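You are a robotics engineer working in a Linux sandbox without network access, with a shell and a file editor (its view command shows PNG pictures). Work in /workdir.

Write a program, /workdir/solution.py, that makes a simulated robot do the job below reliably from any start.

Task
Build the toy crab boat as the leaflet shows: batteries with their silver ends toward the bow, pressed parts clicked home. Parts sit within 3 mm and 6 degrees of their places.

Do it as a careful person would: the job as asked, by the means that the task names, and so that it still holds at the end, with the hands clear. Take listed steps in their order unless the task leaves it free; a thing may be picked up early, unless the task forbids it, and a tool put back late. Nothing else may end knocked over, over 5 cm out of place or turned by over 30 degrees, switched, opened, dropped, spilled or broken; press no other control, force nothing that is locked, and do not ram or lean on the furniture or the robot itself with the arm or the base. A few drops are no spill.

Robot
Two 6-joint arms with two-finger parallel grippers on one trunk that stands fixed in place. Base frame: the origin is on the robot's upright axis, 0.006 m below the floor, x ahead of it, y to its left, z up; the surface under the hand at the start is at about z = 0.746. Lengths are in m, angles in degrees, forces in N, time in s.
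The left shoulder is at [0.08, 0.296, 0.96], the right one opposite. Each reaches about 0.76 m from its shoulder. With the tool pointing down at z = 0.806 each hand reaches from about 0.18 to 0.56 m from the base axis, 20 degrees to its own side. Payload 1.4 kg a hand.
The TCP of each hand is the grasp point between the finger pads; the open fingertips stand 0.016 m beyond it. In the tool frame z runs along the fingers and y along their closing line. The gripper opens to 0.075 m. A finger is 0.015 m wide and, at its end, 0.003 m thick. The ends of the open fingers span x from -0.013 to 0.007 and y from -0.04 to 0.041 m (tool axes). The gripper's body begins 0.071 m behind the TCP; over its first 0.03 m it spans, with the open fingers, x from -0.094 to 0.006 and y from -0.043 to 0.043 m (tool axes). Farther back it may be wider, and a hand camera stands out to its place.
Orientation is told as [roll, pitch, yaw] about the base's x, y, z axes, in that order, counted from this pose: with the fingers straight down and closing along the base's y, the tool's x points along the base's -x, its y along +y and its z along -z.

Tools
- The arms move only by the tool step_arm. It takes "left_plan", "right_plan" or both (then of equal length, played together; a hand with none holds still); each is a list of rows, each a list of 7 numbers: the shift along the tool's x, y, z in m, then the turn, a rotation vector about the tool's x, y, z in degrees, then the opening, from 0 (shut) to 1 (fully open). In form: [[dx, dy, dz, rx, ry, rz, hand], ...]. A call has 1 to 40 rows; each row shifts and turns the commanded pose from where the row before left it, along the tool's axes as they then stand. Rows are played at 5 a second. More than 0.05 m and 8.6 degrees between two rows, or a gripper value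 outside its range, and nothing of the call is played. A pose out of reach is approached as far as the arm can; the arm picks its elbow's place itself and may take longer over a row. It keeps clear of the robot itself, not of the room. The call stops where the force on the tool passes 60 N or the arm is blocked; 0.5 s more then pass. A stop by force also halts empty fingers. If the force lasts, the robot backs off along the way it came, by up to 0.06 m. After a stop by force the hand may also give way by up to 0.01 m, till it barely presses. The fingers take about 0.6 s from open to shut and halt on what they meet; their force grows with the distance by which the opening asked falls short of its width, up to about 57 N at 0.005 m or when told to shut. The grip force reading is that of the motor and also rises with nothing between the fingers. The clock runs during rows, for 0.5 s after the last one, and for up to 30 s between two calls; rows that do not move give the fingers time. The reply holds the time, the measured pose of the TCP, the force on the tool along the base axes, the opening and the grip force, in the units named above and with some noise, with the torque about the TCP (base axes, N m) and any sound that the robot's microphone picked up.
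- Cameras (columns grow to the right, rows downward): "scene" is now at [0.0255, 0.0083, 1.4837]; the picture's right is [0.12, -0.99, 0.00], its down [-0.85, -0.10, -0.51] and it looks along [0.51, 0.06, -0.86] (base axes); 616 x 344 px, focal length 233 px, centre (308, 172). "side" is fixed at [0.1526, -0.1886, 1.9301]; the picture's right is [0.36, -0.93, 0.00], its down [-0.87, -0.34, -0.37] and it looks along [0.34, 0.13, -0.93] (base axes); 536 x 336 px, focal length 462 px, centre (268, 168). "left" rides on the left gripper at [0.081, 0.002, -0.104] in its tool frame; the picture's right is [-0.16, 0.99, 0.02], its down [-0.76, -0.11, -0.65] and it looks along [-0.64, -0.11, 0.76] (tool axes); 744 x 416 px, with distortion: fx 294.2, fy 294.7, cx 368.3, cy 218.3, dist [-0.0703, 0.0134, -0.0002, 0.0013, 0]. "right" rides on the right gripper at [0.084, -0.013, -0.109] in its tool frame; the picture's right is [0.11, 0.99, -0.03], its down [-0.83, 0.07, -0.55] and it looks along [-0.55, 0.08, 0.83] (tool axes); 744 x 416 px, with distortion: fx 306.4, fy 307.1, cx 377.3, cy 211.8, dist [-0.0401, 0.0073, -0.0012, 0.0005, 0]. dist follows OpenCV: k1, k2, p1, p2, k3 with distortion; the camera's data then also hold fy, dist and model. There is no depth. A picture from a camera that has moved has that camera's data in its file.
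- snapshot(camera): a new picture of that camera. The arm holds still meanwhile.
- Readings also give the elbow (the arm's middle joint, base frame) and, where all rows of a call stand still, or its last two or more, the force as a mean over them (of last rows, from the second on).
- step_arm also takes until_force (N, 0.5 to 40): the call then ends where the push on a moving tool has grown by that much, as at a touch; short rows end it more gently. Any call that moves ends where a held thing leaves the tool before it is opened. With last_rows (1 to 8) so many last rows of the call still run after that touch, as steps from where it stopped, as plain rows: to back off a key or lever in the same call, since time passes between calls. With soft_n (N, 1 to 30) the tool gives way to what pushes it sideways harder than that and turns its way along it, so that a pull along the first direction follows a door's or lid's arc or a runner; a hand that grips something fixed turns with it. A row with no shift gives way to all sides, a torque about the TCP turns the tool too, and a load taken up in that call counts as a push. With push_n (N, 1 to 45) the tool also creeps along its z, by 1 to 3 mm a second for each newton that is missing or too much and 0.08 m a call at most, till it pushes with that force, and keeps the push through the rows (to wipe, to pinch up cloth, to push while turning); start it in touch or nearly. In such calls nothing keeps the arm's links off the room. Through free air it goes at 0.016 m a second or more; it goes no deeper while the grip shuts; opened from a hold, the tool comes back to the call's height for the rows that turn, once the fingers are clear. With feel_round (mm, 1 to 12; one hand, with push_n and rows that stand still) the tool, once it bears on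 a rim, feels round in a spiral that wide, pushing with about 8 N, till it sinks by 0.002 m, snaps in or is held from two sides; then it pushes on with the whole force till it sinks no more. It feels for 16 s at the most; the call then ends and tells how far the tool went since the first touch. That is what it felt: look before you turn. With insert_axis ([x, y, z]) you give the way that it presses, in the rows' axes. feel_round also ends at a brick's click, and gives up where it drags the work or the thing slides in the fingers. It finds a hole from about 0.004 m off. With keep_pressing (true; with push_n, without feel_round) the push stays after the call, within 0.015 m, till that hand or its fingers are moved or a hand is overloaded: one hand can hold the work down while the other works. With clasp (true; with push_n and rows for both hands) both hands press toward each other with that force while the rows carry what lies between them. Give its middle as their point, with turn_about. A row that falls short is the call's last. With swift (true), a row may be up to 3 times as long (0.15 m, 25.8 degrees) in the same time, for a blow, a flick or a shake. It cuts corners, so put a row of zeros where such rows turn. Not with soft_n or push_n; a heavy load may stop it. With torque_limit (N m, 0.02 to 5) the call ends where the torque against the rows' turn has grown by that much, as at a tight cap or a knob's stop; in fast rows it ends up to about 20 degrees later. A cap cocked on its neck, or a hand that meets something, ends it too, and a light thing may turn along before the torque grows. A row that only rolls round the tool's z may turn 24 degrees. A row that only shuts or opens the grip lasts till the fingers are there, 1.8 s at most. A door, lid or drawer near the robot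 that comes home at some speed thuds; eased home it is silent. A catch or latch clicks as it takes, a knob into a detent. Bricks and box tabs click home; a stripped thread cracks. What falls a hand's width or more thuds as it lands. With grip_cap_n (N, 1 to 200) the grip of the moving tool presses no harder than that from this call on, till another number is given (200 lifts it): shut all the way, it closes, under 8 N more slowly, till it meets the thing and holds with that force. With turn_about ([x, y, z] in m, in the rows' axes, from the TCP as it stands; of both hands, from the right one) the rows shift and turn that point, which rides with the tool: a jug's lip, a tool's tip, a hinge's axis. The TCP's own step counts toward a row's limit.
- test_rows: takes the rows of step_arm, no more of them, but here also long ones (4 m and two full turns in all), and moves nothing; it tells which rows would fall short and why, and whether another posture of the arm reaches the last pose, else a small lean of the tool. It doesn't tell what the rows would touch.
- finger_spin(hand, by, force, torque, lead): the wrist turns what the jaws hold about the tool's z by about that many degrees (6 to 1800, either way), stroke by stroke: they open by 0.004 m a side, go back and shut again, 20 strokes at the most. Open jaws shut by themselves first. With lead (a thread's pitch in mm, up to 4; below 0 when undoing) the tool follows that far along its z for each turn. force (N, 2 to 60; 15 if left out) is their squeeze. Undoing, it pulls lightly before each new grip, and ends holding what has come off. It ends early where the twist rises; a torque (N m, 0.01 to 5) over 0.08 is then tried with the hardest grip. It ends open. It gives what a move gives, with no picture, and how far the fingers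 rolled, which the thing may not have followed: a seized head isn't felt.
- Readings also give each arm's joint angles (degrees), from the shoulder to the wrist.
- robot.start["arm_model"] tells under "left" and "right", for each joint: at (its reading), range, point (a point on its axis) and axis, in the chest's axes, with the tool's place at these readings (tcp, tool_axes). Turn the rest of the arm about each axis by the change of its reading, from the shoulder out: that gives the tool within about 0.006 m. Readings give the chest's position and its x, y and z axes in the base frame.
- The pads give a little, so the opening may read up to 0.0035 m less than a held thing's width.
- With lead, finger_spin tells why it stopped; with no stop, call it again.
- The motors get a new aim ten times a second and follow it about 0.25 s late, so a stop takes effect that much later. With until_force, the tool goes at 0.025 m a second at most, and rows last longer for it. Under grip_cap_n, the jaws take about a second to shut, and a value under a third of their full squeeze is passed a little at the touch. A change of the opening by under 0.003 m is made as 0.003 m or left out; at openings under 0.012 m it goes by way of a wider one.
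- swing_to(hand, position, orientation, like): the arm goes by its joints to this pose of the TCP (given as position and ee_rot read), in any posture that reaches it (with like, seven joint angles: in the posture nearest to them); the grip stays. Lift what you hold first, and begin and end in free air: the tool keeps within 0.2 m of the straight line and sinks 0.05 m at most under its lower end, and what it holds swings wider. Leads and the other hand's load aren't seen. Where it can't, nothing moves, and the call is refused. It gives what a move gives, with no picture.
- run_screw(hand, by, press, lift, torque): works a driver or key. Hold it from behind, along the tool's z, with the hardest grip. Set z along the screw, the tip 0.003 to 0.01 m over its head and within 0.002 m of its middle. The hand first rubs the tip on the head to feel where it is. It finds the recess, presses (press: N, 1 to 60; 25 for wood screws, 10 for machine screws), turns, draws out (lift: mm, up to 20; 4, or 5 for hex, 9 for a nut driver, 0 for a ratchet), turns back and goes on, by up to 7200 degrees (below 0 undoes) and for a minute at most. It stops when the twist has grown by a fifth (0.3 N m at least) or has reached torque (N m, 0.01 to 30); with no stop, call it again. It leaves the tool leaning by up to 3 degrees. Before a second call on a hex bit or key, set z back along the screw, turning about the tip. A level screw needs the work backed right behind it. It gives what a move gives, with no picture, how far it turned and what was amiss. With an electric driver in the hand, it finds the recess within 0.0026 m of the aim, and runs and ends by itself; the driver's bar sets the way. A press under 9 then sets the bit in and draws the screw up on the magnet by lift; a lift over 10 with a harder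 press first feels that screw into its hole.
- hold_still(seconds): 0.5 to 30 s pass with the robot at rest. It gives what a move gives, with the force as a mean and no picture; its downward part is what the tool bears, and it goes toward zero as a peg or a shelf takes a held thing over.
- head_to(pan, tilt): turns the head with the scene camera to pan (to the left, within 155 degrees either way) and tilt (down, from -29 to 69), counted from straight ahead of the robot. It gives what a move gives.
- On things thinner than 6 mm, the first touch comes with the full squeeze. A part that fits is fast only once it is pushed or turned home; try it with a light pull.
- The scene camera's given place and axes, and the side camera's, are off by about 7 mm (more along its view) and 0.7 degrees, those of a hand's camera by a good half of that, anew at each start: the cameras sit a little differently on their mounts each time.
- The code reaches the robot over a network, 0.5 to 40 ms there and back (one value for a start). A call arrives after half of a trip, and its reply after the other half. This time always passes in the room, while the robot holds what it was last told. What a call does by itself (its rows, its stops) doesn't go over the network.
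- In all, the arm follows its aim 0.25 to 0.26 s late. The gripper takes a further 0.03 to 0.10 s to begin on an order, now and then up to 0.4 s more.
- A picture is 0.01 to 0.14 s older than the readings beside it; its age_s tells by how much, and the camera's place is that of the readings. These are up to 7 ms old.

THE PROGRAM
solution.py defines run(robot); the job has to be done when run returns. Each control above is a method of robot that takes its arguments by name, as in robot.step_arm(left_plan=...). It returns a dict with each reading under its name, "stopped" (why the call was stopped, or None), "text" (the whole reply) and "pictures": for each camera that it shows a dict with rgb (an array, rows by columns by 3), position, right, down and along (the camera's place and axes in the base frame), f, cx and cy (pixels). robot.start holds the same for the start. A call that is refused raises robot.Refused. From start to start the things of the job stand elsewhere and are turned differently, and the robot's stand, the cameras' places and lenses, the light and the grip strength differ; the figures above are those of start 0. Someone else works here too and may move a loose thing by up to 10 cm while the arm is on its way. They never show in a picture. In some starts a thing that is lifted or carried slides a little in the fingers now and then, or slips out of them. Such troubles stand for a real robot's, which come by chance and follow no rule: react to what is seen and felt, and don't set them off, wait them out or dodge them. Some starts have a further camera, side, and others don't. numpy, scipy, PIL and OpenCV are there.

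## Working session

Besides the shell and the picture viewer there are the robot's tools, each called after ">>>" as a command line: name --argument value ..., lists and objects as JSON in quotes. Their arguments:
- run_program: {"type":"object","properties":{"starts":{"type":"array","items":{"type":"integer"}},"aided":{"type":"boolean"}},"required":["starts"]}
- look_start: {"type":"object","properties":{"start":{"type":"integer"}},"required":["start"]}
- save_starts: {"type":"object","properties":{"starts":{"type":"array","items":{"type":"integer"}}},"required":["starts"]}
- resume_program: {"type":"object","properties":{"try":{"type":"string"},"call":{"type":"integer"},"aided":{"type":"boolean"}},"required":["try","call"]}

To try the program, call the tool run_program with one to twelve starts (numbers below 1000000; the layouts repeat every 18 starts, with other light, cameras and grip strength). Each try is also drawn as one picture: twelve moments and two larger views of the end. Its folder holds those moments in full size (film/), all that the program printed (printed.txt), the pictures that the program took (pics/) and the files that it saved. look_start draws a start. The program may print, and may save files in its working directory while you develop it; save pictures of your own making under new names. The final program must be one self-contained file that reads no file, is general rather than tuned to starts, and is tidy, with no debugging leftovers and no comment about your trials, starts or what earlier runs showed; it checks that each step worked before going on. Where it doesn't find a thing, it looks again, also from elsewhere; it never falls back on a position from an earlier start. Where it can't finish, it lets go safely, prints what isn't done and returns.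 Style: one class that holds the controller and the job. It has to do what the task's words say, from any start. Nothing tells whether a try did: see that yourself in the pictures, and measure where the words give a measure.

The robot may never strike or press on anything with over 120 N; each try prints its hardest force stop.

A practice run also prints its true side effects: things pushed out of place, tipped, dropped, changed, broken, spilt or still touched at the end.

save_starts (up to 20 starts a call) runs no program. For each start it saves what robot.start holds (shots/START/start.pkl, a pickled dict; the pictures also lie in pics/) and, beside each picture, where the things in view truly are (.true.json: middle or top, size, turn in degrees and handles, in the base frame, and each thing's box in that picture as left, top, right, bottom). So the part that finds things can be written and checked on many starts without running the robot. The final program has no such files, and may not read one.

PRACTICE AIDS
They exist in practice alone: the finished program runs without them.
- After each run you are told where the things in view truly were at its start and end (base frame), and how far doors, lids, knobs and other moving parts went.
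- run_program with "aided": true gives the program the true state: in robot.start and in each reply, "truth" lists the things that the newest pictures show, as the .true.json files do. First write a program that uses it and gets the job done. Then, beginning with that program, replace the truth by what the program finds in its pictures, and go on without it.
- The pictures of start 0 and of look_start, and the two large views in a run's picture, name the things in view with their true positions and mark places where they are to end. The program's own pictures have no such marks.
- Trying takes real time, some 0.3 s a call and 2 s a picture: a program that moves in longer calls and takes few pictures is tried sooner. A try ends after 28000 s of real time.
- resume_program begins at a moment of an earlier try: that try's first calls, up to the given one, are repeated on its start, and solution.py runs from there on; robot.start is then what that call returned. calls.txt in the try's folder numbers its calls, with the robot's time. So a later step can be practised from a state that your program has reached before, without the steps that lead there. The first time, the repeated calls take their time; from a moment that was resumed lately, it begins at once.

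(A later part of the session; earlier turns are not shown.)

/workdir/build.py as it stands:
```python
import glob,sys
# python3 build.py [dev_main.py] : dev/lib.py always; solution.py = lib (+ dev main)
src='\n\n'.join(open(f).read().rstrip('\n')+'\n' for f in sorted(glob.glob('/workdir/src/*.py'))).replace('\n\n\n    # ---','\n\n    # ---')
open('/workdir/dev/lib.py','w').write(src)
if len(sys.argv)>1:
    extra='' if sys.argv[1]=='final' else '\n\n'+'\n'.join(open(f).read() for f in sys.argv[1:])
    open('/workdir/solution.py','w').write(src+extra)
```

```bash
cd /workdir && cat src/40_edges.py && cat dev/m_base.py dev/m_q.py | head -150
```

```text
# ---------------------------------------------------------------- fitting shapes to pictures

# The room's light, and that light as the boat's wood throws it back.
LIGHTS = np.array([(1, 1, 1), (.8, .74, .68), (.6, .52, .42), (.45, .33, .2)])


def tint(rgb, white):
    """Brightness, redness and yellowness of colours, where white is the table's colour."""
    red, green, blue = np.moveaxis(rgb / np.float32(white), -1, 0)
    total = red + green + blue + 0.3
    return np.stack([np.log(total / 3.3), (red - green) / total, ((red + green) / 2 - blue) / total], -1)


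def paint_distance(tints, paints):
    """Squared distance of tints from paints, in units of each paint's spread."""
    hue = unit(PAINT_TABLE[:, 1:3] + 1e-6).astype(np.float32)[paints]
    off, spread = tints - PAINT_TABLE[paints, :3], PAINT_TABLE[paints, 3:]
    return ((off[..., 0] / spread[..., 0]) ** 2 + (dot(off[..., 1:], hue) / spread[..., 1]) ** 2
            + ((off[..., 1] * hue[..., 1] - off[..., 2] * hue[..., 0]) / spread[..., 2]) ** 2)


def cast(eye, ways, bodies):
    """What rays from one point meet first: its distance, normal, paint and the body's index (-1 for none)."""
    nearness, normal = np.full(len(ways), 1e-6), np.zeros((len(ways), 3))
    paint, owner = np.zeros(len(ways), int), np.full(len(ways), -1)
    for number, body in enumerate(bodies):
        mesh, rot = body.mesh, body.pose[:3, :3]
        origin = (eye - body.pose[:3, 3]) @ rot
        toward = mesh.middle - origin
        reach = toward @ toward - mesh.radius ** 2
        rays = np.flatnonzero(ways @ (rot @ toward) > np.sqrt(reach)) if reach > 0 else np.arange(len(ways))
        if not len(rays):
            continue
        corners = mesh.corners - origin
        height = dot(mesh.normals, corners[mesh.faces[:, 0]])
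        front = np.flatnonzero(height < -1e-6)
        if not len(front):
            continue
        triangles, local = corners[mesh.faces[front].T], (ways[rays] @ rot).astype(np.float32)
        near = local @ (mesh.normals[front] / height[front, None]).T.astype(np.float32)
        for side in unit(np.cross(triangles, triangles[[1, 2, 0]])).astype(np.float32):
            near *= local @ side.T <= 1e-6
        face = near.argmax(1)
        near = near[np.arange(len(rays)), face]
        closer = near > nearness[rays]
        rays, face = rays[closer], front[face[closer]]
        nearness[rays], normal[rays] = near[closer], mesh.normals[face] @ rot.T
        paint[rays], owner[rays] = mesh.paints[face], number
    return 1 / nearness, normal, paint, owner


def visible_edges(view, body, scene, most, focus):
    """Points along the edges of a body that should show in a picture, with the paints on their two sides."""
    mesh, to_camera, eye = body.mesh, inverse(view.pose) @ body.pose, view.pose[:3, 3]
    corners = carry(to_camera, mesh.corners)
    facing = (dot(mesh.normals @ to_camera[:3, :3].T, corners[mesh.faces[:, 0]]) < 0)[mesh.beside].sum(1)
    chosen = (facing == 1) | (mesh.marked & (facing == 2))
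    edges = mesh.edges[chosen]
    a, b = corners[edges.T]
    run = np.cumsum(np.r_[0, length(unit(a) - unit(b)) * view.focal[0]])
    steps = np.arange(0.7, run[-1], max(2.0, run[-1] / most / 4))
    edge = np.searchsorted(run, steps) - 1
    share = (steps - run[edge]) / np.diff(run)[edge]
    points, along = a[edge] + share[:, None] * (b - a)[edge], unit(b - a)[edge]
    kept = np.flatnonzero((points[:, 2] > 25) & in_picture(view, to_pixels(view, points), 4))
    if focus is not None:
        kept = kept[length(carry(view.pose, points[kept]) - focus) < 75]
    kept = kept[np.linspace(0, len(kept), min(most, len(kept)), endpoint=False).astype(int)]
    points, along = points[kept], along[kept]
    sight, aside = unit(points), unit(np.cross(points, along)) / view.focal[0]
    ways = unit(sight + np.array([0, -1.3, 1.3])[:, None, None] * aside).reshape(-1, 3) @ view.pose[:3, :3].T
    reach, normal, paint, _ = (np.reshape(x, (3, len(points)) + x.shape[1:])
                               for x in cast(eye, ways, scene + view.robot))
    shows = (paint[1] != paint[2]) | (dot(normal[1], normal[2]) < 0.85)
    own = mesh.paints[mesh.beside[chosen][edge[kept]]]
    shows &= (facing[chosen][edge[kept]] == 1) | (np.sort(own, 1) == np.sort(paint[1:].T, 1)).all(1)
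    shows &= (reach[0] > length(points) - 0.5) & (paint != PAINT["robot"]).all(0)
    contrast = length((PAINT_TABLE[paint[1, shows], :3] - PAINT_TABLE[paint[2, shows], :3]) * (1.5, 8, 8)).clip(0.4, 1)
    return Record(points=carry(inverse(to_camera), points[shows]), along=along[shows] @ to_camera[:3, :3],
                  contrast=contrast,
                  paints=paint[1:, shows].T, ends=edges[edge[kept[shows]]], share=share[kept[shows]])


def edge_candidates(view, place, edges, reach, lights):
    """Searches the picture across each edge point: the search lines, and where and how well edges fit on them."""
    to_camera = inverse(view.pose) @ place
    pixels = to_pixels(view, carry(to_camera, edges.points))
    along = unit(to_pixels(view, carry(to_camera, edges.points + 0.05 * edges.along)) - pixels)
    across = along[:, ::-1] * (-1, 1)
    steps = np.arange(-2 * int(reach) - 5, 2 * int(reach) + 6) / 2
    line = pixels[:, None] + steps[:, None] * across[:, None]
    colour = sum(sample(view.rgb, line + offset * along[:, None]).astype(np.float32) for offset in (-1, 0, 1)) / 3
    slope = length(colour[:, 4:] + colour[:, 3:-1] - colour[:, 1:-3] - colour[:, :-4]) / 3
    before, peak, after = slope[:, :-2], slope[:, 1:-1], slope[:, 2:]
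    tints = tint(colour, view.white * lights[:, None, None])
    worth = (peak > before) * (peak >= after) * peak ** 2 / (peak ** 2 + (2.5 + length(colour[:, 3:-3]) / 45) ** 2)
    sides = tints[:, :, :-6], tints[:, :, 6:]
    for paints, own, other in zip(edges.paints.T[..., None], sides, sides[::-1]):
        unblurred = np.vstack([own, *[own[:1] + np.float32([0, bleed, bleed]) * (own[:1] - other[:1])
                                      for bleed in (0.2, 0.45)]])
        worth = worth * (0.1 + 0.9 / (1 + (paint_distance(unblurred, paints).min(0) / 12) ** 2))
    offset = steps[3:-3] + np.clip((after - before) / np.maximum(2 * (2 * peak - before - after), 1e-3), -1, 1) / 2
    best = np.argsort(-worth, 1)[:, :4]
    return across, dot(pixels, across)[:, None] + np.take_along_axis(offset, best, 1), np.take_along_axis(worth, best,
                                                                                                          1)


def edge_errors(line, blur):
    """For each edge point: how far off the picture's edge is, its weight, its fit, and its gradient in space."""
    view = line.view
    local = carry(inverse(view.pose) @ line.body.pose, line.edges.points * line.stretch)
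    probes = dot(to_pixels(view, local + np.vstack([np.zeros(3), 0.01 * np.eye(3)])[:, None]), line.across)
    off = line.spots - probes[0][:, None]
    like = line.worth * np.exp(-0.5 * (off / blur) ** 2)
    total = like.sum(1)
    gradient = 100 * (probes[1:] - probes[0]).T
    return (like * off).sum(1) / (total + 1e-9), total / (total + 0.25), like.max(1), local, gradient


def fit_edges(views, scene, bodies, movers, reaches=(6, 3), stretch=1e-6, focus=None, lights=LIGHTS[:1]):
    """Moves things and cameras till the edges of the bodies meet the pictures'; gives how well each body fits.

    A mover is a list of things and views that move as one, and the covariance of the first one's pose, about
    its middle and along its own axes. The first body may also grow by stretch. Of the others, only the edges
    near the focus count."""
    size, grown = 1 + 6 * len(movers), 1.0
    prior, moved = np.linalg.inv(block_diag(stretch ** 2, *[spread for _, spread in movers])), np.zeros(size)
    for reach in reaches:
        lines = []
        for view, body in itertools.product(views, bodies):
            first = body is bodies[0]
            edges = visible_edges(view, body, scene, 900 if body.mesh.radius > 40 else 300, None if first else focus)
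            if len(edges.points) > 3:
                edges.points = edges.points * (grown if first else 1)
                across, spots, worth = edge_candidates(view, body.pose, edges, reach, lights)
                lines.append(Record(view=view, body=body, edges=edges, across=across, spots=spots, worth=worth,
                                    stretch=1.0))
        for blur in np.geomspace(max(reach / 2, 1), max(reach / 5, 0.7), 5):
            normal, pull = prior.copy(), -prior @ moved
            pivots = [group[0].pose @ shift(*group[0].mesh.middle) if hasattr(group[0], "mesh") else group[0].pose
                      for group, _ in movers]
            for line in lines:
                line.error, line.weight, line.fit, local, gradient = edge_errors(line, blur)
                rows = np.zeros((len(local), size))
                if line.body is bodies[0]:
                    rows[:, 0] = dot(gradient, local - carry(inverse(line.view.pose), line.body.pose[:3, 3]))
                for number, (group, _) in enumerate(movers):
                    sign = among(line.body, group) - among(line.view, group)
                    if sign:
                        into = inverse(pivots[number]) @ line.view.pose
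                        push = sign * gradient @ into[:3, :3].T
                        rows[:, 1 + 6 * number:7 + 6 * number] = np.hstack([push, np.cross(carry(into, local), push)])
                weight = line.weight / blur ** 2 / (1 + line.weight.sum() / 150)
                normal, pull = normal + rows.T @ (rows * weight[:, None]), pull + rows.T @ (weight * line.error)
            change = np.linalg.solve(normal, pull)
            moved, grown = moved + change, grown * (1 + change[0])
            for line in lines:
                line.stretch *= 1 + change[0] * (line.body is bodies[0])
            for (group, _), pivot, step in zip(movers, pivots, nudge(change[1:].reshape(-1, 6))):
                for one in group:
                    one.pose = nudge(six_of(pivot @ step @ inverse(pivot) @ one.pose))
    fits, counts = np.zeros((2, len(bodies)))
    for line in lines:
        own = np.array([line.body is body for body in bodies])
        fits, counts = fits + own * (line.fit @ line.edges.contrast), counts + own * line.edges.contrast.sum()
    return Record(scores=fits / (counts + 8), counts=counts, grown=grown, lines=lines)


def place_all(things, places):
    for thing, place in zip(things, places):
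        thing.pose = place


def camera_movers(views):
    return [([view], view.slack) for view in views]


def upright_spread(place, level, height, lean, swing):
    """A pose's covariance along its own axes, from spreads that are given about the room's vertical."""
    into = np.kron(np.eye(2), place[:3, :3].T)
    return into @ np.diag([level, level, height, *np.radians([lean, lean, swing])]) ** 2 @ into.T


def swivel_spread(mesh, point, axis, degrees):
    """The covariance of a thing's pose that comes of its turning about one of its own lines."""
    twist = np.radians(degrees) * np.r_[np.cross(axis, mesh.middle - point), axis]
    return np.outer(twist, twist)
import pickle,time,os,glob,sys,functools,copy
np.set_printoptions(precision=1,suppress=True,linewidth=200);cv2.setNumThreads(1)
START=int(os.getcwd().split('start')[-1].split('_')[0]);T0=time.time();OUT=open('log.txt','w');DEV=Record(n=0,b=None,k=0,depth=0,pics=0,steps=17,truth={})
def P(*x): print('%4d %4.0f %4.0f'%(DEV.n,DEV.b.reply['t'] if DEV.b else 0,time.time()-T0)+' '*DEV.depth,*x,file=OUT,flush=True)
DEV.cap=1e9
class Skip(Exception): pass
class Spy:
    def __init__(s,r): s.r=r;s.start=r.start;s.Refused=r.Refused
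    def __getattr__(s,k):
        def f(**kw):
            if DEV.n>DEV.cap and not any(a.held for a in DEV.b.arms.values()) and sys._getframe(3).f_code.co_name=='look_at': raise Skip
            try: r=getattr(s.r,k)(**kw)
            except s.r.Refused as e: P('REFUSED',k,e);raise
            DEV.n+=1
            if k=='snapshot':
                DEV.pics+=1;DEV.truth=r.get('truth') or []
            else:
                for l in r['text'].split('\n'):
                    if l and not l.startswith(('t:','left_','right_','chest','head pan','stops so far')) and 'joints allow' not in l: P('!',l[:200])
            return r
        return f
def crop(v,at,size,n,lines):
    a=np.array(at)-v.pose[:3,3];d=length(a);a=a/d;r=unit(np.cross(a,Z));W=pose(np.stack([r,np.cross(a,r),a],1),v.pose[:3,3]);f=n*d/size
    y,x=np.mgrid[:n,:n];uv=to_pixels(v,carry(inverse(v.pose)@W,np.stack([(x-n/2)/f,(y-n/2)/f,1+0*x],-1))).astype(np.float32)
    im=(255*(cv2.remap(v.rgb,uv,None,cv2.INTER_CUBIC)/255)**.8).astype(np.uint8)
    for l in lines:
        if l.view is v:
            p=carry(inverse(W)@l.body.pose,l.edges.points)
            for q,w in zip(p[:,:2]/p[:,2:]*f+n/2,l.fit):
                if abs(q).max()<3000: cv2.circle(im,(int(q[0]*16),int(q[1]*16)),10,(255,0,255) if w<.25 else (0,255,255) if l.body is lines[0].body else (0,255,0),-1,cv2.LINE_AA,4)
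    return im
def where(p): return '%s up%s hd%.0f'%(p.pose[:3,3],p.pose[2,:3],heading(p.pose[:3,0])) if p.pose is not None else None
def mv(p,m): return '%s c%.0f w%.0f%s op%s tilt %.0f>%.0f to%s'%(m.arm.hand,m.cost,m.width,' S'*(m.centre is None),round(m.opening),angle((p.pose@m.grip)[:3,2],-Z),angle((m.goal@m.grip)[:3,2],-Z),m.goal[:3,3])
def hook(name,before=None,after=None):
    if not hasattr(BoatBuilder,name): return
    f=getattr(BoatBuilder,name)
    def g(s,*a,**k):
        c=before and before(s,*a,**k);DEV.depth+=1;r=f(s,*a,**k);DEV.depth-=1
        if after: after(s,r,c,*a,**k)
        return r
    setattr(BoatBuilder,name,g)
def save(s,*a):
    d={k:v for k,v in vars(s).items() if k not in('robot','reply','views','review')};keep=[(a,a.odds) for a in s.arms.values()]
    for a,_ in keep: a.odds=None
    pickle.dump(d,open('ck%d.pkl'%DEV.n,'wb'))
    for a,o in keep: a.odds=o
def slim(v): return Record(**{k:x for k,x in vars(v).items() if k not in('odds','code','grain','arms')})
def refit0(s,part,views,spread,base=None,held=False,**k):
    DEV.k+=1
    os.path.exists('fit%d.pkl'%DEV.n) or pickle.dump(Record(scale=s.scale,things=[(t.kind,t.pose,t is part,t is base,t.fitted) for t in s.scene() if t.kind!='leaflet'],views=[slim(v) for v in views],spread=spread,held=held),open('fit%d.pkl'%DEV.n,'wb'));return part.pose,[v.pose for v in views],base and base.pose
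def refit1(s,r,c,part,views,spread,base=None,held=False,**k):
    m=carry(part.pose,part.mesh.middle*(1,1,.3));P('refit',(100*np.array(r.scores)).astype(int),r.counts.astype(int),'mv',m-carry(c[0],part.mesh.middle*(1,1,.3)),'%.1f'%apart(c[0],part.pose)[1],'c',*[carry(v.pose@inverse(p),m)-m for v,p in zip(views+[base],c[1]+[c[2]])] if base else '')
    os.path.exists('fit%d.jpg'%DEV.n) or cv2.imwrite('fit%d.jpg'%DEV.n,np.hstack([crop(v,m,min(2*part.mesh.radius+40,110 if part.kind!='deck' else 400),330,r.lines) for v in views])[...,::-1])
hook('refit',refit0,refit1)
PL=open('plays.txt','w')
hook('play',lambda s,a,*x,**k:(a.joints,a.aim,sys._getframe(2).f_code.co_name),lambda s,r,c,a,*x,**k:print(DEV.n,c[2],a.hand,*np.r_[c[0],c[1],a.joints,a.aim,a.force,a.opening].round(3),file=PL,flush=True))
def capped(f):
    def g(s,p,st):
        DEV.cap=DEV.n+450
        try: r=f(s,p,st)
        except Skip: r=False
        DEV.cap=1e9;r or P('SKIPPED');return r or st.kind not in('deck','wheelhouse','roof') and not any(a.held for a in s.arms.values())
    return g
BoatBuilder.fit_part=capped(BoatBuilder.fit_part)
hook('inspect',None,lambda s,r,c,p,pl:p.sure or pickle.dump(([slim(v) for v in r],p.kind,pl),open('insp%d.pkl'%DEV.n,'wb')))
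hook('fit_part',lambda s,p,st:(save(s),P('=====',st.kind)),lambda s,r,c,p,st:P('=====',st.kind,bool(r)))
hook('gather',lambda s:(save(s),P('===== gather')),lambda s,r,c:P('===== gather',True))
hook('pick',lambda s,p,m:(save(s),P('pick',p.kind,where(p),mv(p,m))),lambda s,r,c,p,m:P('picked',r,'op %.1f'%m.arm.opening,m.arm.squeeze))
hook('rake',lambda s,p,m:(save(s),P('RAKE',p.kind,m.arm.hand,'c%.0f'%m.cost,m.stroke[:2].round(),where(p))))
hook('tamp',lambda s,p,st:(save(s),P('tamp')))
hook('swivel',lambda s,p,st:(save(s),P('swivel')),lambda s,r,*a:r or P('noswivel'))
hook('see_boat',lambda s,v,p:s.named('hull').pose,lambda s,r,c,v,p:(apart(c,s.named('hull').pose)[0]>3 or apart(c,s.named('hull').pose)[0]==0) and P('boat',(inverse(c)@s.named('hull').pose)[:3,3]))
hook('watch',lambda s,a,g,e,eyes:len(eyes),lambda s,r,c,a,g,e,eyes:len(eyes)>c or P('NOWATCH'))
hook('approach',None,lambda s,r,c,p,m,side:r is None and P('noappr'))
hook('fits_in',None,lambda s,r,c,*a:r or P('NOFIT'))
hook('see_grasp',lambda s,a,*x:(a.grasp,DEV.k),lambda s,r,c,a,*x:(not r or DEV.k-c[1]>9 or apart(c[0],a.grasp)[0]>4) and P('slid',r,DEV.k-c[1],np.array(apart(c[0],a.grasp))))
hook('holding',lambda s,a:a.held,lambda s,r,c,a:c and not r and P('LOST'))
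hook('settle',lambda s,*a,**k:DEV.n,lambda s,r,c,*a,**k:(r>1.4 or DEV.n-c>5) and P('settle',DEV.n-c,'%.1f'%r))
hook('travel',None,lambda s,r,c,a,g:r or P('NO WAY',a.hand,s.posture(a),g))
hook('locate',None,lambda s,r,c,p:P('locate',r,where(p)))
hook('search',None,lambda s,r,c,p,v,m,re:P('search',re,len(v),r and '%.2f'%r.score))
def mis(s,p,st): return six_of(inverse(s.seat_of(p,st))@p.pose)*[1,1,1,57,57,57]
hook('check_seat',None,lambda s,r,c,p,st,*v:P('misfit',mis(s,p,st),'' if p.sure else 'unsure'))
def off(s,a): return six_of(inverse(DEV.seat)@s.tool(a)@a.grasp)*[1,1,1,57,57,57]
hook('insert',lambda s,a,st,seat:setattr(DEV,'seat',seat),lambda s,r,c,a,st,seat:P('inserted',r,off(s,a),'entry %.1f'%(st.entry*s.scale)))
DEV.z=[]
def rt(s,a,seat,d): return ((s.tool(a)@a.grasp-seat)[:3,3]-(d+2.5)*Z)@turn(Z,heading(seat[:3,3]-a.root[:3,3]))[:3,:3]
hook('rub',lambda s,a,seat,d:(DEV.n,rt(s,a,seat,d)),lambda s,r,c,a,seat,d:P('rub',DEV.n-c[0],c[1],rt(s,a,seat,d)))
hook('caught',None,lambda s,r,c,a,st:P('caught',r,a.held and (a.held.pose-s.seat_of(a.held,st))[:3,3]))
hook('push',None,lambda s,r,c,a,pt,f,*x:DEV.z.append(round(-np.ravel(f)[-1])))
hook('press_home',lambda s,*a:DEV.z.clear(),lambda s,r,c,a,*x:P('pressed',s.clicks>0,np.array(DEV.z[-2:-1]),'op %.1f'%a.opening))
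class U(pickle.Unpickler):
    def find_class(s,m,n): return Record if n=='BoatBuilder' else super().find_class(m,n)
def quick(b):
    R=U(open(glob.glob(f'/workdir/runs/01[234]_start{START}')[0]+'/b.pkl','rb')).load();b.scale,b.top,b.trunk=R.scale,R.top,R.trunk
    b.things=[t if t.kind=='leaflet' else Record(**{**vars(new_thing(t.kind,b.scale,t.pose)),'sure':t.sure}) for t in R.things]
    for h,a in b.arms.items():
        r=R.arms[h];a.root,a.faults,a.mount,a.white=r.root,r.faults,r.mount,r.white;b.swing(a,mirrored(h,PARKED));a.asked=0;a.odds=paint_odds(a.white)
def begin(robot,resume=None):
    if robot.start['t']>0: robot.start['pictures']=pickle.load(open('/workdir/shots/0/start.pkl','rb'))['pictures']
    b=DEV.b=BoatBuilder(Spy(robot))
    if robot.start['t']>0:
        d,DEV.n,DEV.steps=[l for l in open('/workdir/dev/resume') if '_start%d '%START in l][-1].split();DEV.n=int(DEV.n);vars(b).update(pickle.load(open(f'/workdir/runs/{d}/ck{DEV.n}.pkl','rb')))
        for a in b.arms.values(): a.odds=paint_odds(a.white)
    elif START<18: quick(b)
    else: P('explored',b.explore(),'%.3f'%b.scale,[t.kind for t in b.things if t.kind!='leaflet' and not t.sure])
    b.trunk.mesh=TRUNK_MESH;return b
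def run(robot):
    b=begin(robot);done=sum(bool(t.fitted) for t in b.things if t.kind not in('hull','leaflet'))
    if done+int(DEV.steps)<17: b.review=lambda:[]
    left=b.assemble(STEPS[done:done+int(DEV.steps)]);P('LEFT',len(left))
    for a in b.arms.values(): b.park(a)
```

```bash
cd /workdir && sed -n 130,212p src/35_shapes.py; python3 build.py final && python3 dev/lint.py; ls shots | tr '\n' ' '; cat dev/leaf.py
```

```text
def roof_shape():
    under, top = 6.5, 10.2
    return [block("red", 0, 0, 49, 43, 0, under), block("red", 0, 0, 65.5, 55.5, under, top),
            rod("wood", 5.7, top, 22.2, shift(-16.1)),
            *[peg("brass", 20.1, y, 2.1, top, 18.5, 1 / 2) for y in (-18.0, 18.0)]]


def light_shape(paint):
    radius, glass, base = 6.6, 6.3, 3.9
    return [rod("black", radius, 0, base), lathe(paint, [(glass, base), (glass, 13.6), (2.8, 16.5)])]


def stack_shape():
    radius, bore, top = 10.8, 6.4, 34.8
    return [lathe(["yellow", "black", "black", "black", "yellow"],
                  [(radius, 0), (radius, 25.7), (radius, top), (bore, top), (bore, 0)], hollow=True)]


def twofold(axis, x=0, z=0):
    return shift(x, 0, z) @ turn(axis, [0, 180]) @ shift(-x, 0, -z)


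def design(solids, twins=AS_IT_IS, axis=None, usual=1, mimics=AS_IT_IS):
    """A kind of thing: its shape, the turns that leave it looking the same, the axis of a round one,
    in how many ways it usually lies, and the turns that leave it with much the same outline."""
    return Record(solids=solids, twins=twins, axis=axis, usual=usual, mimics=mimics[1:])


DESIGNS = {
    "hull on slipway": design(hull_shape() + slipway_shape()),
    "hull": design(hull_shape()),
    "slipway": design(slipway_shape()),
    "deck": design(deck_shape()),
    "rack": design(rack_shape()),
    "roof": design(roof_shape(), mimics=twofold(Z)),
    "wheelhouse": design(wheelhouse_shape(), mimics=pairs(twofold(X, z=20.9), turn(Z, [0, 90, 180, 270]))),
    "creel": design(creel_shape(), twofold(Z)),
    "hatch": design(hatch_shape(), twofold(Z), mimics=turn(Z, [0, 90])),
    "ballast": design(ballast_shape(), pairs(twofold(X, z=7.8), twofold(Z))),
    "battery": design(battery_shape(), axis=X, mimics=twofold(Z)),
    "ring": design(ring_shape(), twofold(X, z=5), Z),
    "rudder": design(rudder_shape(), usual=3),
    "stack": design(stack_shape(), axis=Z, mimics=twofold(X, z=17.5)),
    "drum": design(drum_shape(), twofold(Z), Y),
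    "motor": design(motor_shape(), twofold(X, z=9), mimics=twofold(Z, 1.1)),
    "mast": design(mast_shape(), twofold(Z), usual=2),
    "red light": design(light_shape("red lamp"), axis=Z, usual=2),
    "green light": design(light_shape("green lamp"), axis=Z, usual=2),
}


def new_thing(kind, scale, place=None):
    made = DESIGNS[kind]
    twins, mimics = (pose(turns[:, :3, :3], scale * turns[:, :3, 3]) for turns in (made.twins, made.mimics))
    thing = Record(kind=kind, mesh=mesh_of(made.solids, scale), twins=twins, mimics=mimics, axis=made.axis, pose=place,
                   sure=place is not None, fitted=kind == "hull", clicked=False, grips=None, moves=0)
    thing.rests = resting_poses(thing)
    return thing


def lookalikes(thing, step):
    """All turns that leave a thing looking the same, for a round one in steps of so many degrees."""
    return thing.twins if thing.axis is None else pairs(thing.twins, turn(thing.axis, np.arange(0, 360, step)))


def resting_poses(thing):
    """The ways in which a thing can lie on a level top, with its middle over the origin; the upright way first."""
    corners = thing.mesh.corners
    a, b, c = corners[thing.mesh.faces.T]
    volumes = dot(a, np.cross(b, c))
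    centre = volumes @ (a + b + c) / 4 / volumes.sum()
    planes = ConvexHull(corners - centre).equations
    feet = -planes[:, :3] * planes[:, 3:]
    steady = -planes[(feet @ planes[:, :3].T + planes[:, 3]).max(1) < 1e-6, :3]
    ups, turns = [Z], lookalikes(thing, 10)[:, :3, :3]
    for way in (Y, -Y, X, -X, -Z):
        up = steady[(steady @ way).argmax()]
        if angle(up, way) < 25 and angle((turns @ up)[:, None], np.array(ups)).min() > 35:
            ups.append(up)
    rests = np.array([pose(Rotation.align_vectors([Z], [up])[0].as_matrix()) for up in ups])
    middles = carry(rests, thing.mesh.middle)
    return shift(-middles[:, 0], -middles[:, 1], -carry(rests, corners)[..., 2].min(1)) @ rests
unused method __init__
unused local posture self
unused local aims_for self
unused local resting_aim self
unused local fits_in self
unused field ends
unused field share
unused field lines
unused attr force
unused attr squeeze
2876 lines; {120: 0, 125: 0, 130: 0}
['triangulate', 'hull_shape', 'deck_shape', 'finger_balls', '__init__']
115 STIFFNESS = np.radians([80, 80, 80, 10, 10, 10])  # N m for a degree
116 MOST_LEAD = (240, 39)  # an arm that falls more millimetres or degrees short of its aim is stopped as blocked
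270 # The faults of an arm's readings, six numbers a row: the joints' offsets, their sag for each N m,
271 # their play, the camera's misplacement on its bracket, and the arm's on the trunk.
534 # Every shape has x toward the bow and z up, as it sits in the finished boat.
748 # Sections of a finger: z, its two ends along x, and its inner and outer face beyond half the opening.
779 # The room's light, and that light as the boat's wood throws it back.
968 # From here on places count from the table: z is 0 on its top, while x and y are about those of the robot.
1299 # Balls are rows of x, y, z and radius.
1430 # Where a part can be held: the point between the pads, the closing line, the width, and a cost.
1431 # A part that swivels on its peg is turned by one of its flats.
2338 if move.opening and off[:2] @ side[:2] > 1.2:  # the slanting fingers have met the table early
2662 # A creel's round back doesn't show how it leans, but it lies this low only with its whole base in the frame.
0 1 10 11 12 13 14 15 16 17 18 19 2 20 21 22 23 26 27 28 29 3 31 34 35 36 4 41 42 43 44 45 46 47 49 5 50 51 53 59 6 7 71 8 9 import sys;sys.path.insert(0,'dev')
from ortho import *
L=pickle.load(open('runs/004_start9/log.pkl','rb'))[2:]
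def und(c):
    K=np.array([[c['f'],0,c['cx']],[0,c['fy'],c['cy']],[0,0,1]]);K2=K.copy();K2[:2]*=2
    m=cv2.initUndistortRectifyMap(K,c['dist'],None,K2,(1488,832),cv2.CV_32FC1)
    return cv2.remap(c['rgb'],*m,cv2.INTER_CUBIC)[::-1,::-1].copy()
I=[und(l['pic']) for l in L]
sift=cv2.SIFT_create(4000)
# reference: picture 13, grid corners
W,H=2800,1900
src=np.float32([[917-744,1101-832],[1329-744,1035-832],[1367-744,1224-832],[863-744,1219-832]])*2
dst=np.float32([[100,720],[2100,720],[2100,1240],[100,1240]])
H0=cv2.getPerspectiveTransform(src,dst)
def weight(im,Hm):
    g=im.max(2);m=(cv2.morphologyEx((g<75).astype(np.uint8),cv2.MORPH_OPEN,np.ones((25,25))))
    m[:3]=1;m[-3:]=1;m[:,:3]=1;m[:,-3:]=1
    w=np.clip((cv2.distanceTransform(1-m,cv2.DIST_L2,3)-40)/30,0,1)
    y,x=np.mgrid[:832,:1488];q=Hm[2,0]*x+Hm[2,1]*y+Hm[2,2]
    J=abs(np.linalg.det(Hm)/q**3)
    return cv2.warpPerspective((w/J**4*(q*q[600,744]>0)).astype(np.float32),Hm,(W,H))
acc=cv2.warpPerspective(I[13],H0,(W,H)).astype(np.float32);ws=weight(I[13],H0)*1e-3;acc*=ws[...,None]
done=set()
for it in range(3):
  ref=(acc/(ws[...,None]+1e-20)).astype(np.uint8);kr,dr=sift.detectAndCompute(cv2.resize(ref,None,fx=.5,fy=.5,interpolation=cv2.INTER_AREA),None)
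  for i,im in enumerate(I):
    if i in done: continue
    k,d=sift.detectAndCompute(im,None)
    ms=[a for a,b in cv2.BFMatcher().knnMatch(d,dr,k=2) if a.distance<.75*b.distance]
    if len(ms)<20: continue
    Hm,inl=cv2.findHomography(np.float32([k[m.queryIdx].pt for m in ms]),np.float32([kr[m.trainIdx].pt for m in ms])*2+.5,cv2.RANSAC,3)
    if inl.sum()<70: continue
    done.add(i);w=weight(im,Hm);acc+=w[...,None]*cv2.warpPerspective(im,Hm,(W,H),flags=cv2.INTER_CUBIC);ws+=w
print(done)
ref=(acc/(ws[...,None]+1e-20)).astype(np.uint8)
from PIL import Image
Image.fromarray(ref).save('dev/leaflet.png')
Image.fromarray(ref[180:1260,580:2100]).save('dev/v.png')
Image.fromarray(np.vstack([np.hstack([ref[1240:1780,100:1100],ref[720:1260,2100:2600]]),np.hstack([ref[1240:1780,1100:2600]])])).save('dev/v2.png')
```

```bash
cd /workdir && ls runs | tail -40 | tr '\n' ' '; ls runs/054_start47/pics | head -5; ls runs/054_start47/pics | wc -l; df -h /workdir | tail -1; cat > dev/t54.py <<'E'
import cv2,numpy as np,glob,sys
ref=cv2.imread('dev/leaflet.png');S=.2
r=cv2.resize(ref,None,fx=S,fy=S,interpolation=cv2.INTER_AREA)
sift=cv2.SIFT_create(4000,contrastThreshold=.02)
aff=cv2.AffineFeature_create(sift,3)
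kr,dr=aff.detectAndCompute(r,None)
fl=cv2.FlannBasedMatcher();fl.add([dr]);fl.train()
out=[]
for d in sys.argv[1:]:
    fs=sorted(glob.glob(f'runs/{d}/pics/*.png')+glob.glob(f'runs/{d}/pics/*.jpg'))[:38]
    acc=np.zeros(r.shape);ws=np.zeros(r.shape[:2])
    for f in fs:
        im=cv2.imread(f);k,de=sift.detectAndCompute(im,None)
        if de is None: continue
        ms=[a for a,b in fl.knnMatch(de,k=2) if a.distance<220]
        if len(ms)<20: continue
        H,inl=cv2.findHomography(np.float32([k[m.queryIdx].pt for m in ms]),np.float32([kr[m.trainIdx].pt for m in ms]),cv2.RANSAC,4)
        if H is None or inl.sum()<35: continue
        y,x=np.mgrid[:im.shape[0],:im.shape[1]];q=H[2,0]*x+H[2,1]*y+H[2,2];J=abs(np.linalg.det(H)/q**3)
        p=np.float32([k[m.queryIdx].pt for m in ms])[inl.ravel()>0].mean(0).astype(int)
        if J[p[1],p[0]]<.05: continue
        m=1-cv2.dilate(cv2.morphologyEx((im.max(2)<75).astype(np.uint8),cv2.MORPH_OPEN,np.ones((13,13))),np.ones((15,15)))
        w=cv2.warpPerspective((m/J**4*(q*q[p[1],p[0]]>0)).astype(np.float32),H,r.shape[1::-1])
        acc+=w[...,None]*cv2.warpPerspective(im,H,r.shape[1::-1]);ws+=w
    o=(acc/(ws[...,None]+1e-20)).astype(np.uint8)[30:-20,10:-30].copy();cv2.putText(o,d,(5,15),0,.5,(0,0,255));out.append(o)
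while len(out)%3: out.append(0*out[0])
cv2.imwrite('dev/v.png',np.vstack([np.hstack(out[i:i+3]) for i in range(0,len(out),3)]))
E
time python3 dev/t54.py 054_start47 054_start67 054_start89 052_start59 052_start46 051_start36 051_start50 051_start51 050_start42
```

```text
039_start34 040_start20 040_start27 040_start29 041_start28 041_start41 041_start53 042_start11 042_start17 042_start5 043_start45 043_start49 043_start71 045_start52 045_start56 045_start63 046_start52 046_start53 046_start56 047_start52 047_start53 047_start56 048_start37 048_start39 048_start40 049_start39 049_start44 049_start48 050_start42 050_start43 050_start44 051_start36 051_start50 051_start51 052_start46 052_start47 052_start59 054_start47 054_start67 054_start89 000_left.json
000_left.png
000_right.json
000_right.png
000_scene.json
476
/dev/vda        252G   34G   48G  42% /
real	0m45.247s
user	0m56.424s
sys	0m2.079s
```

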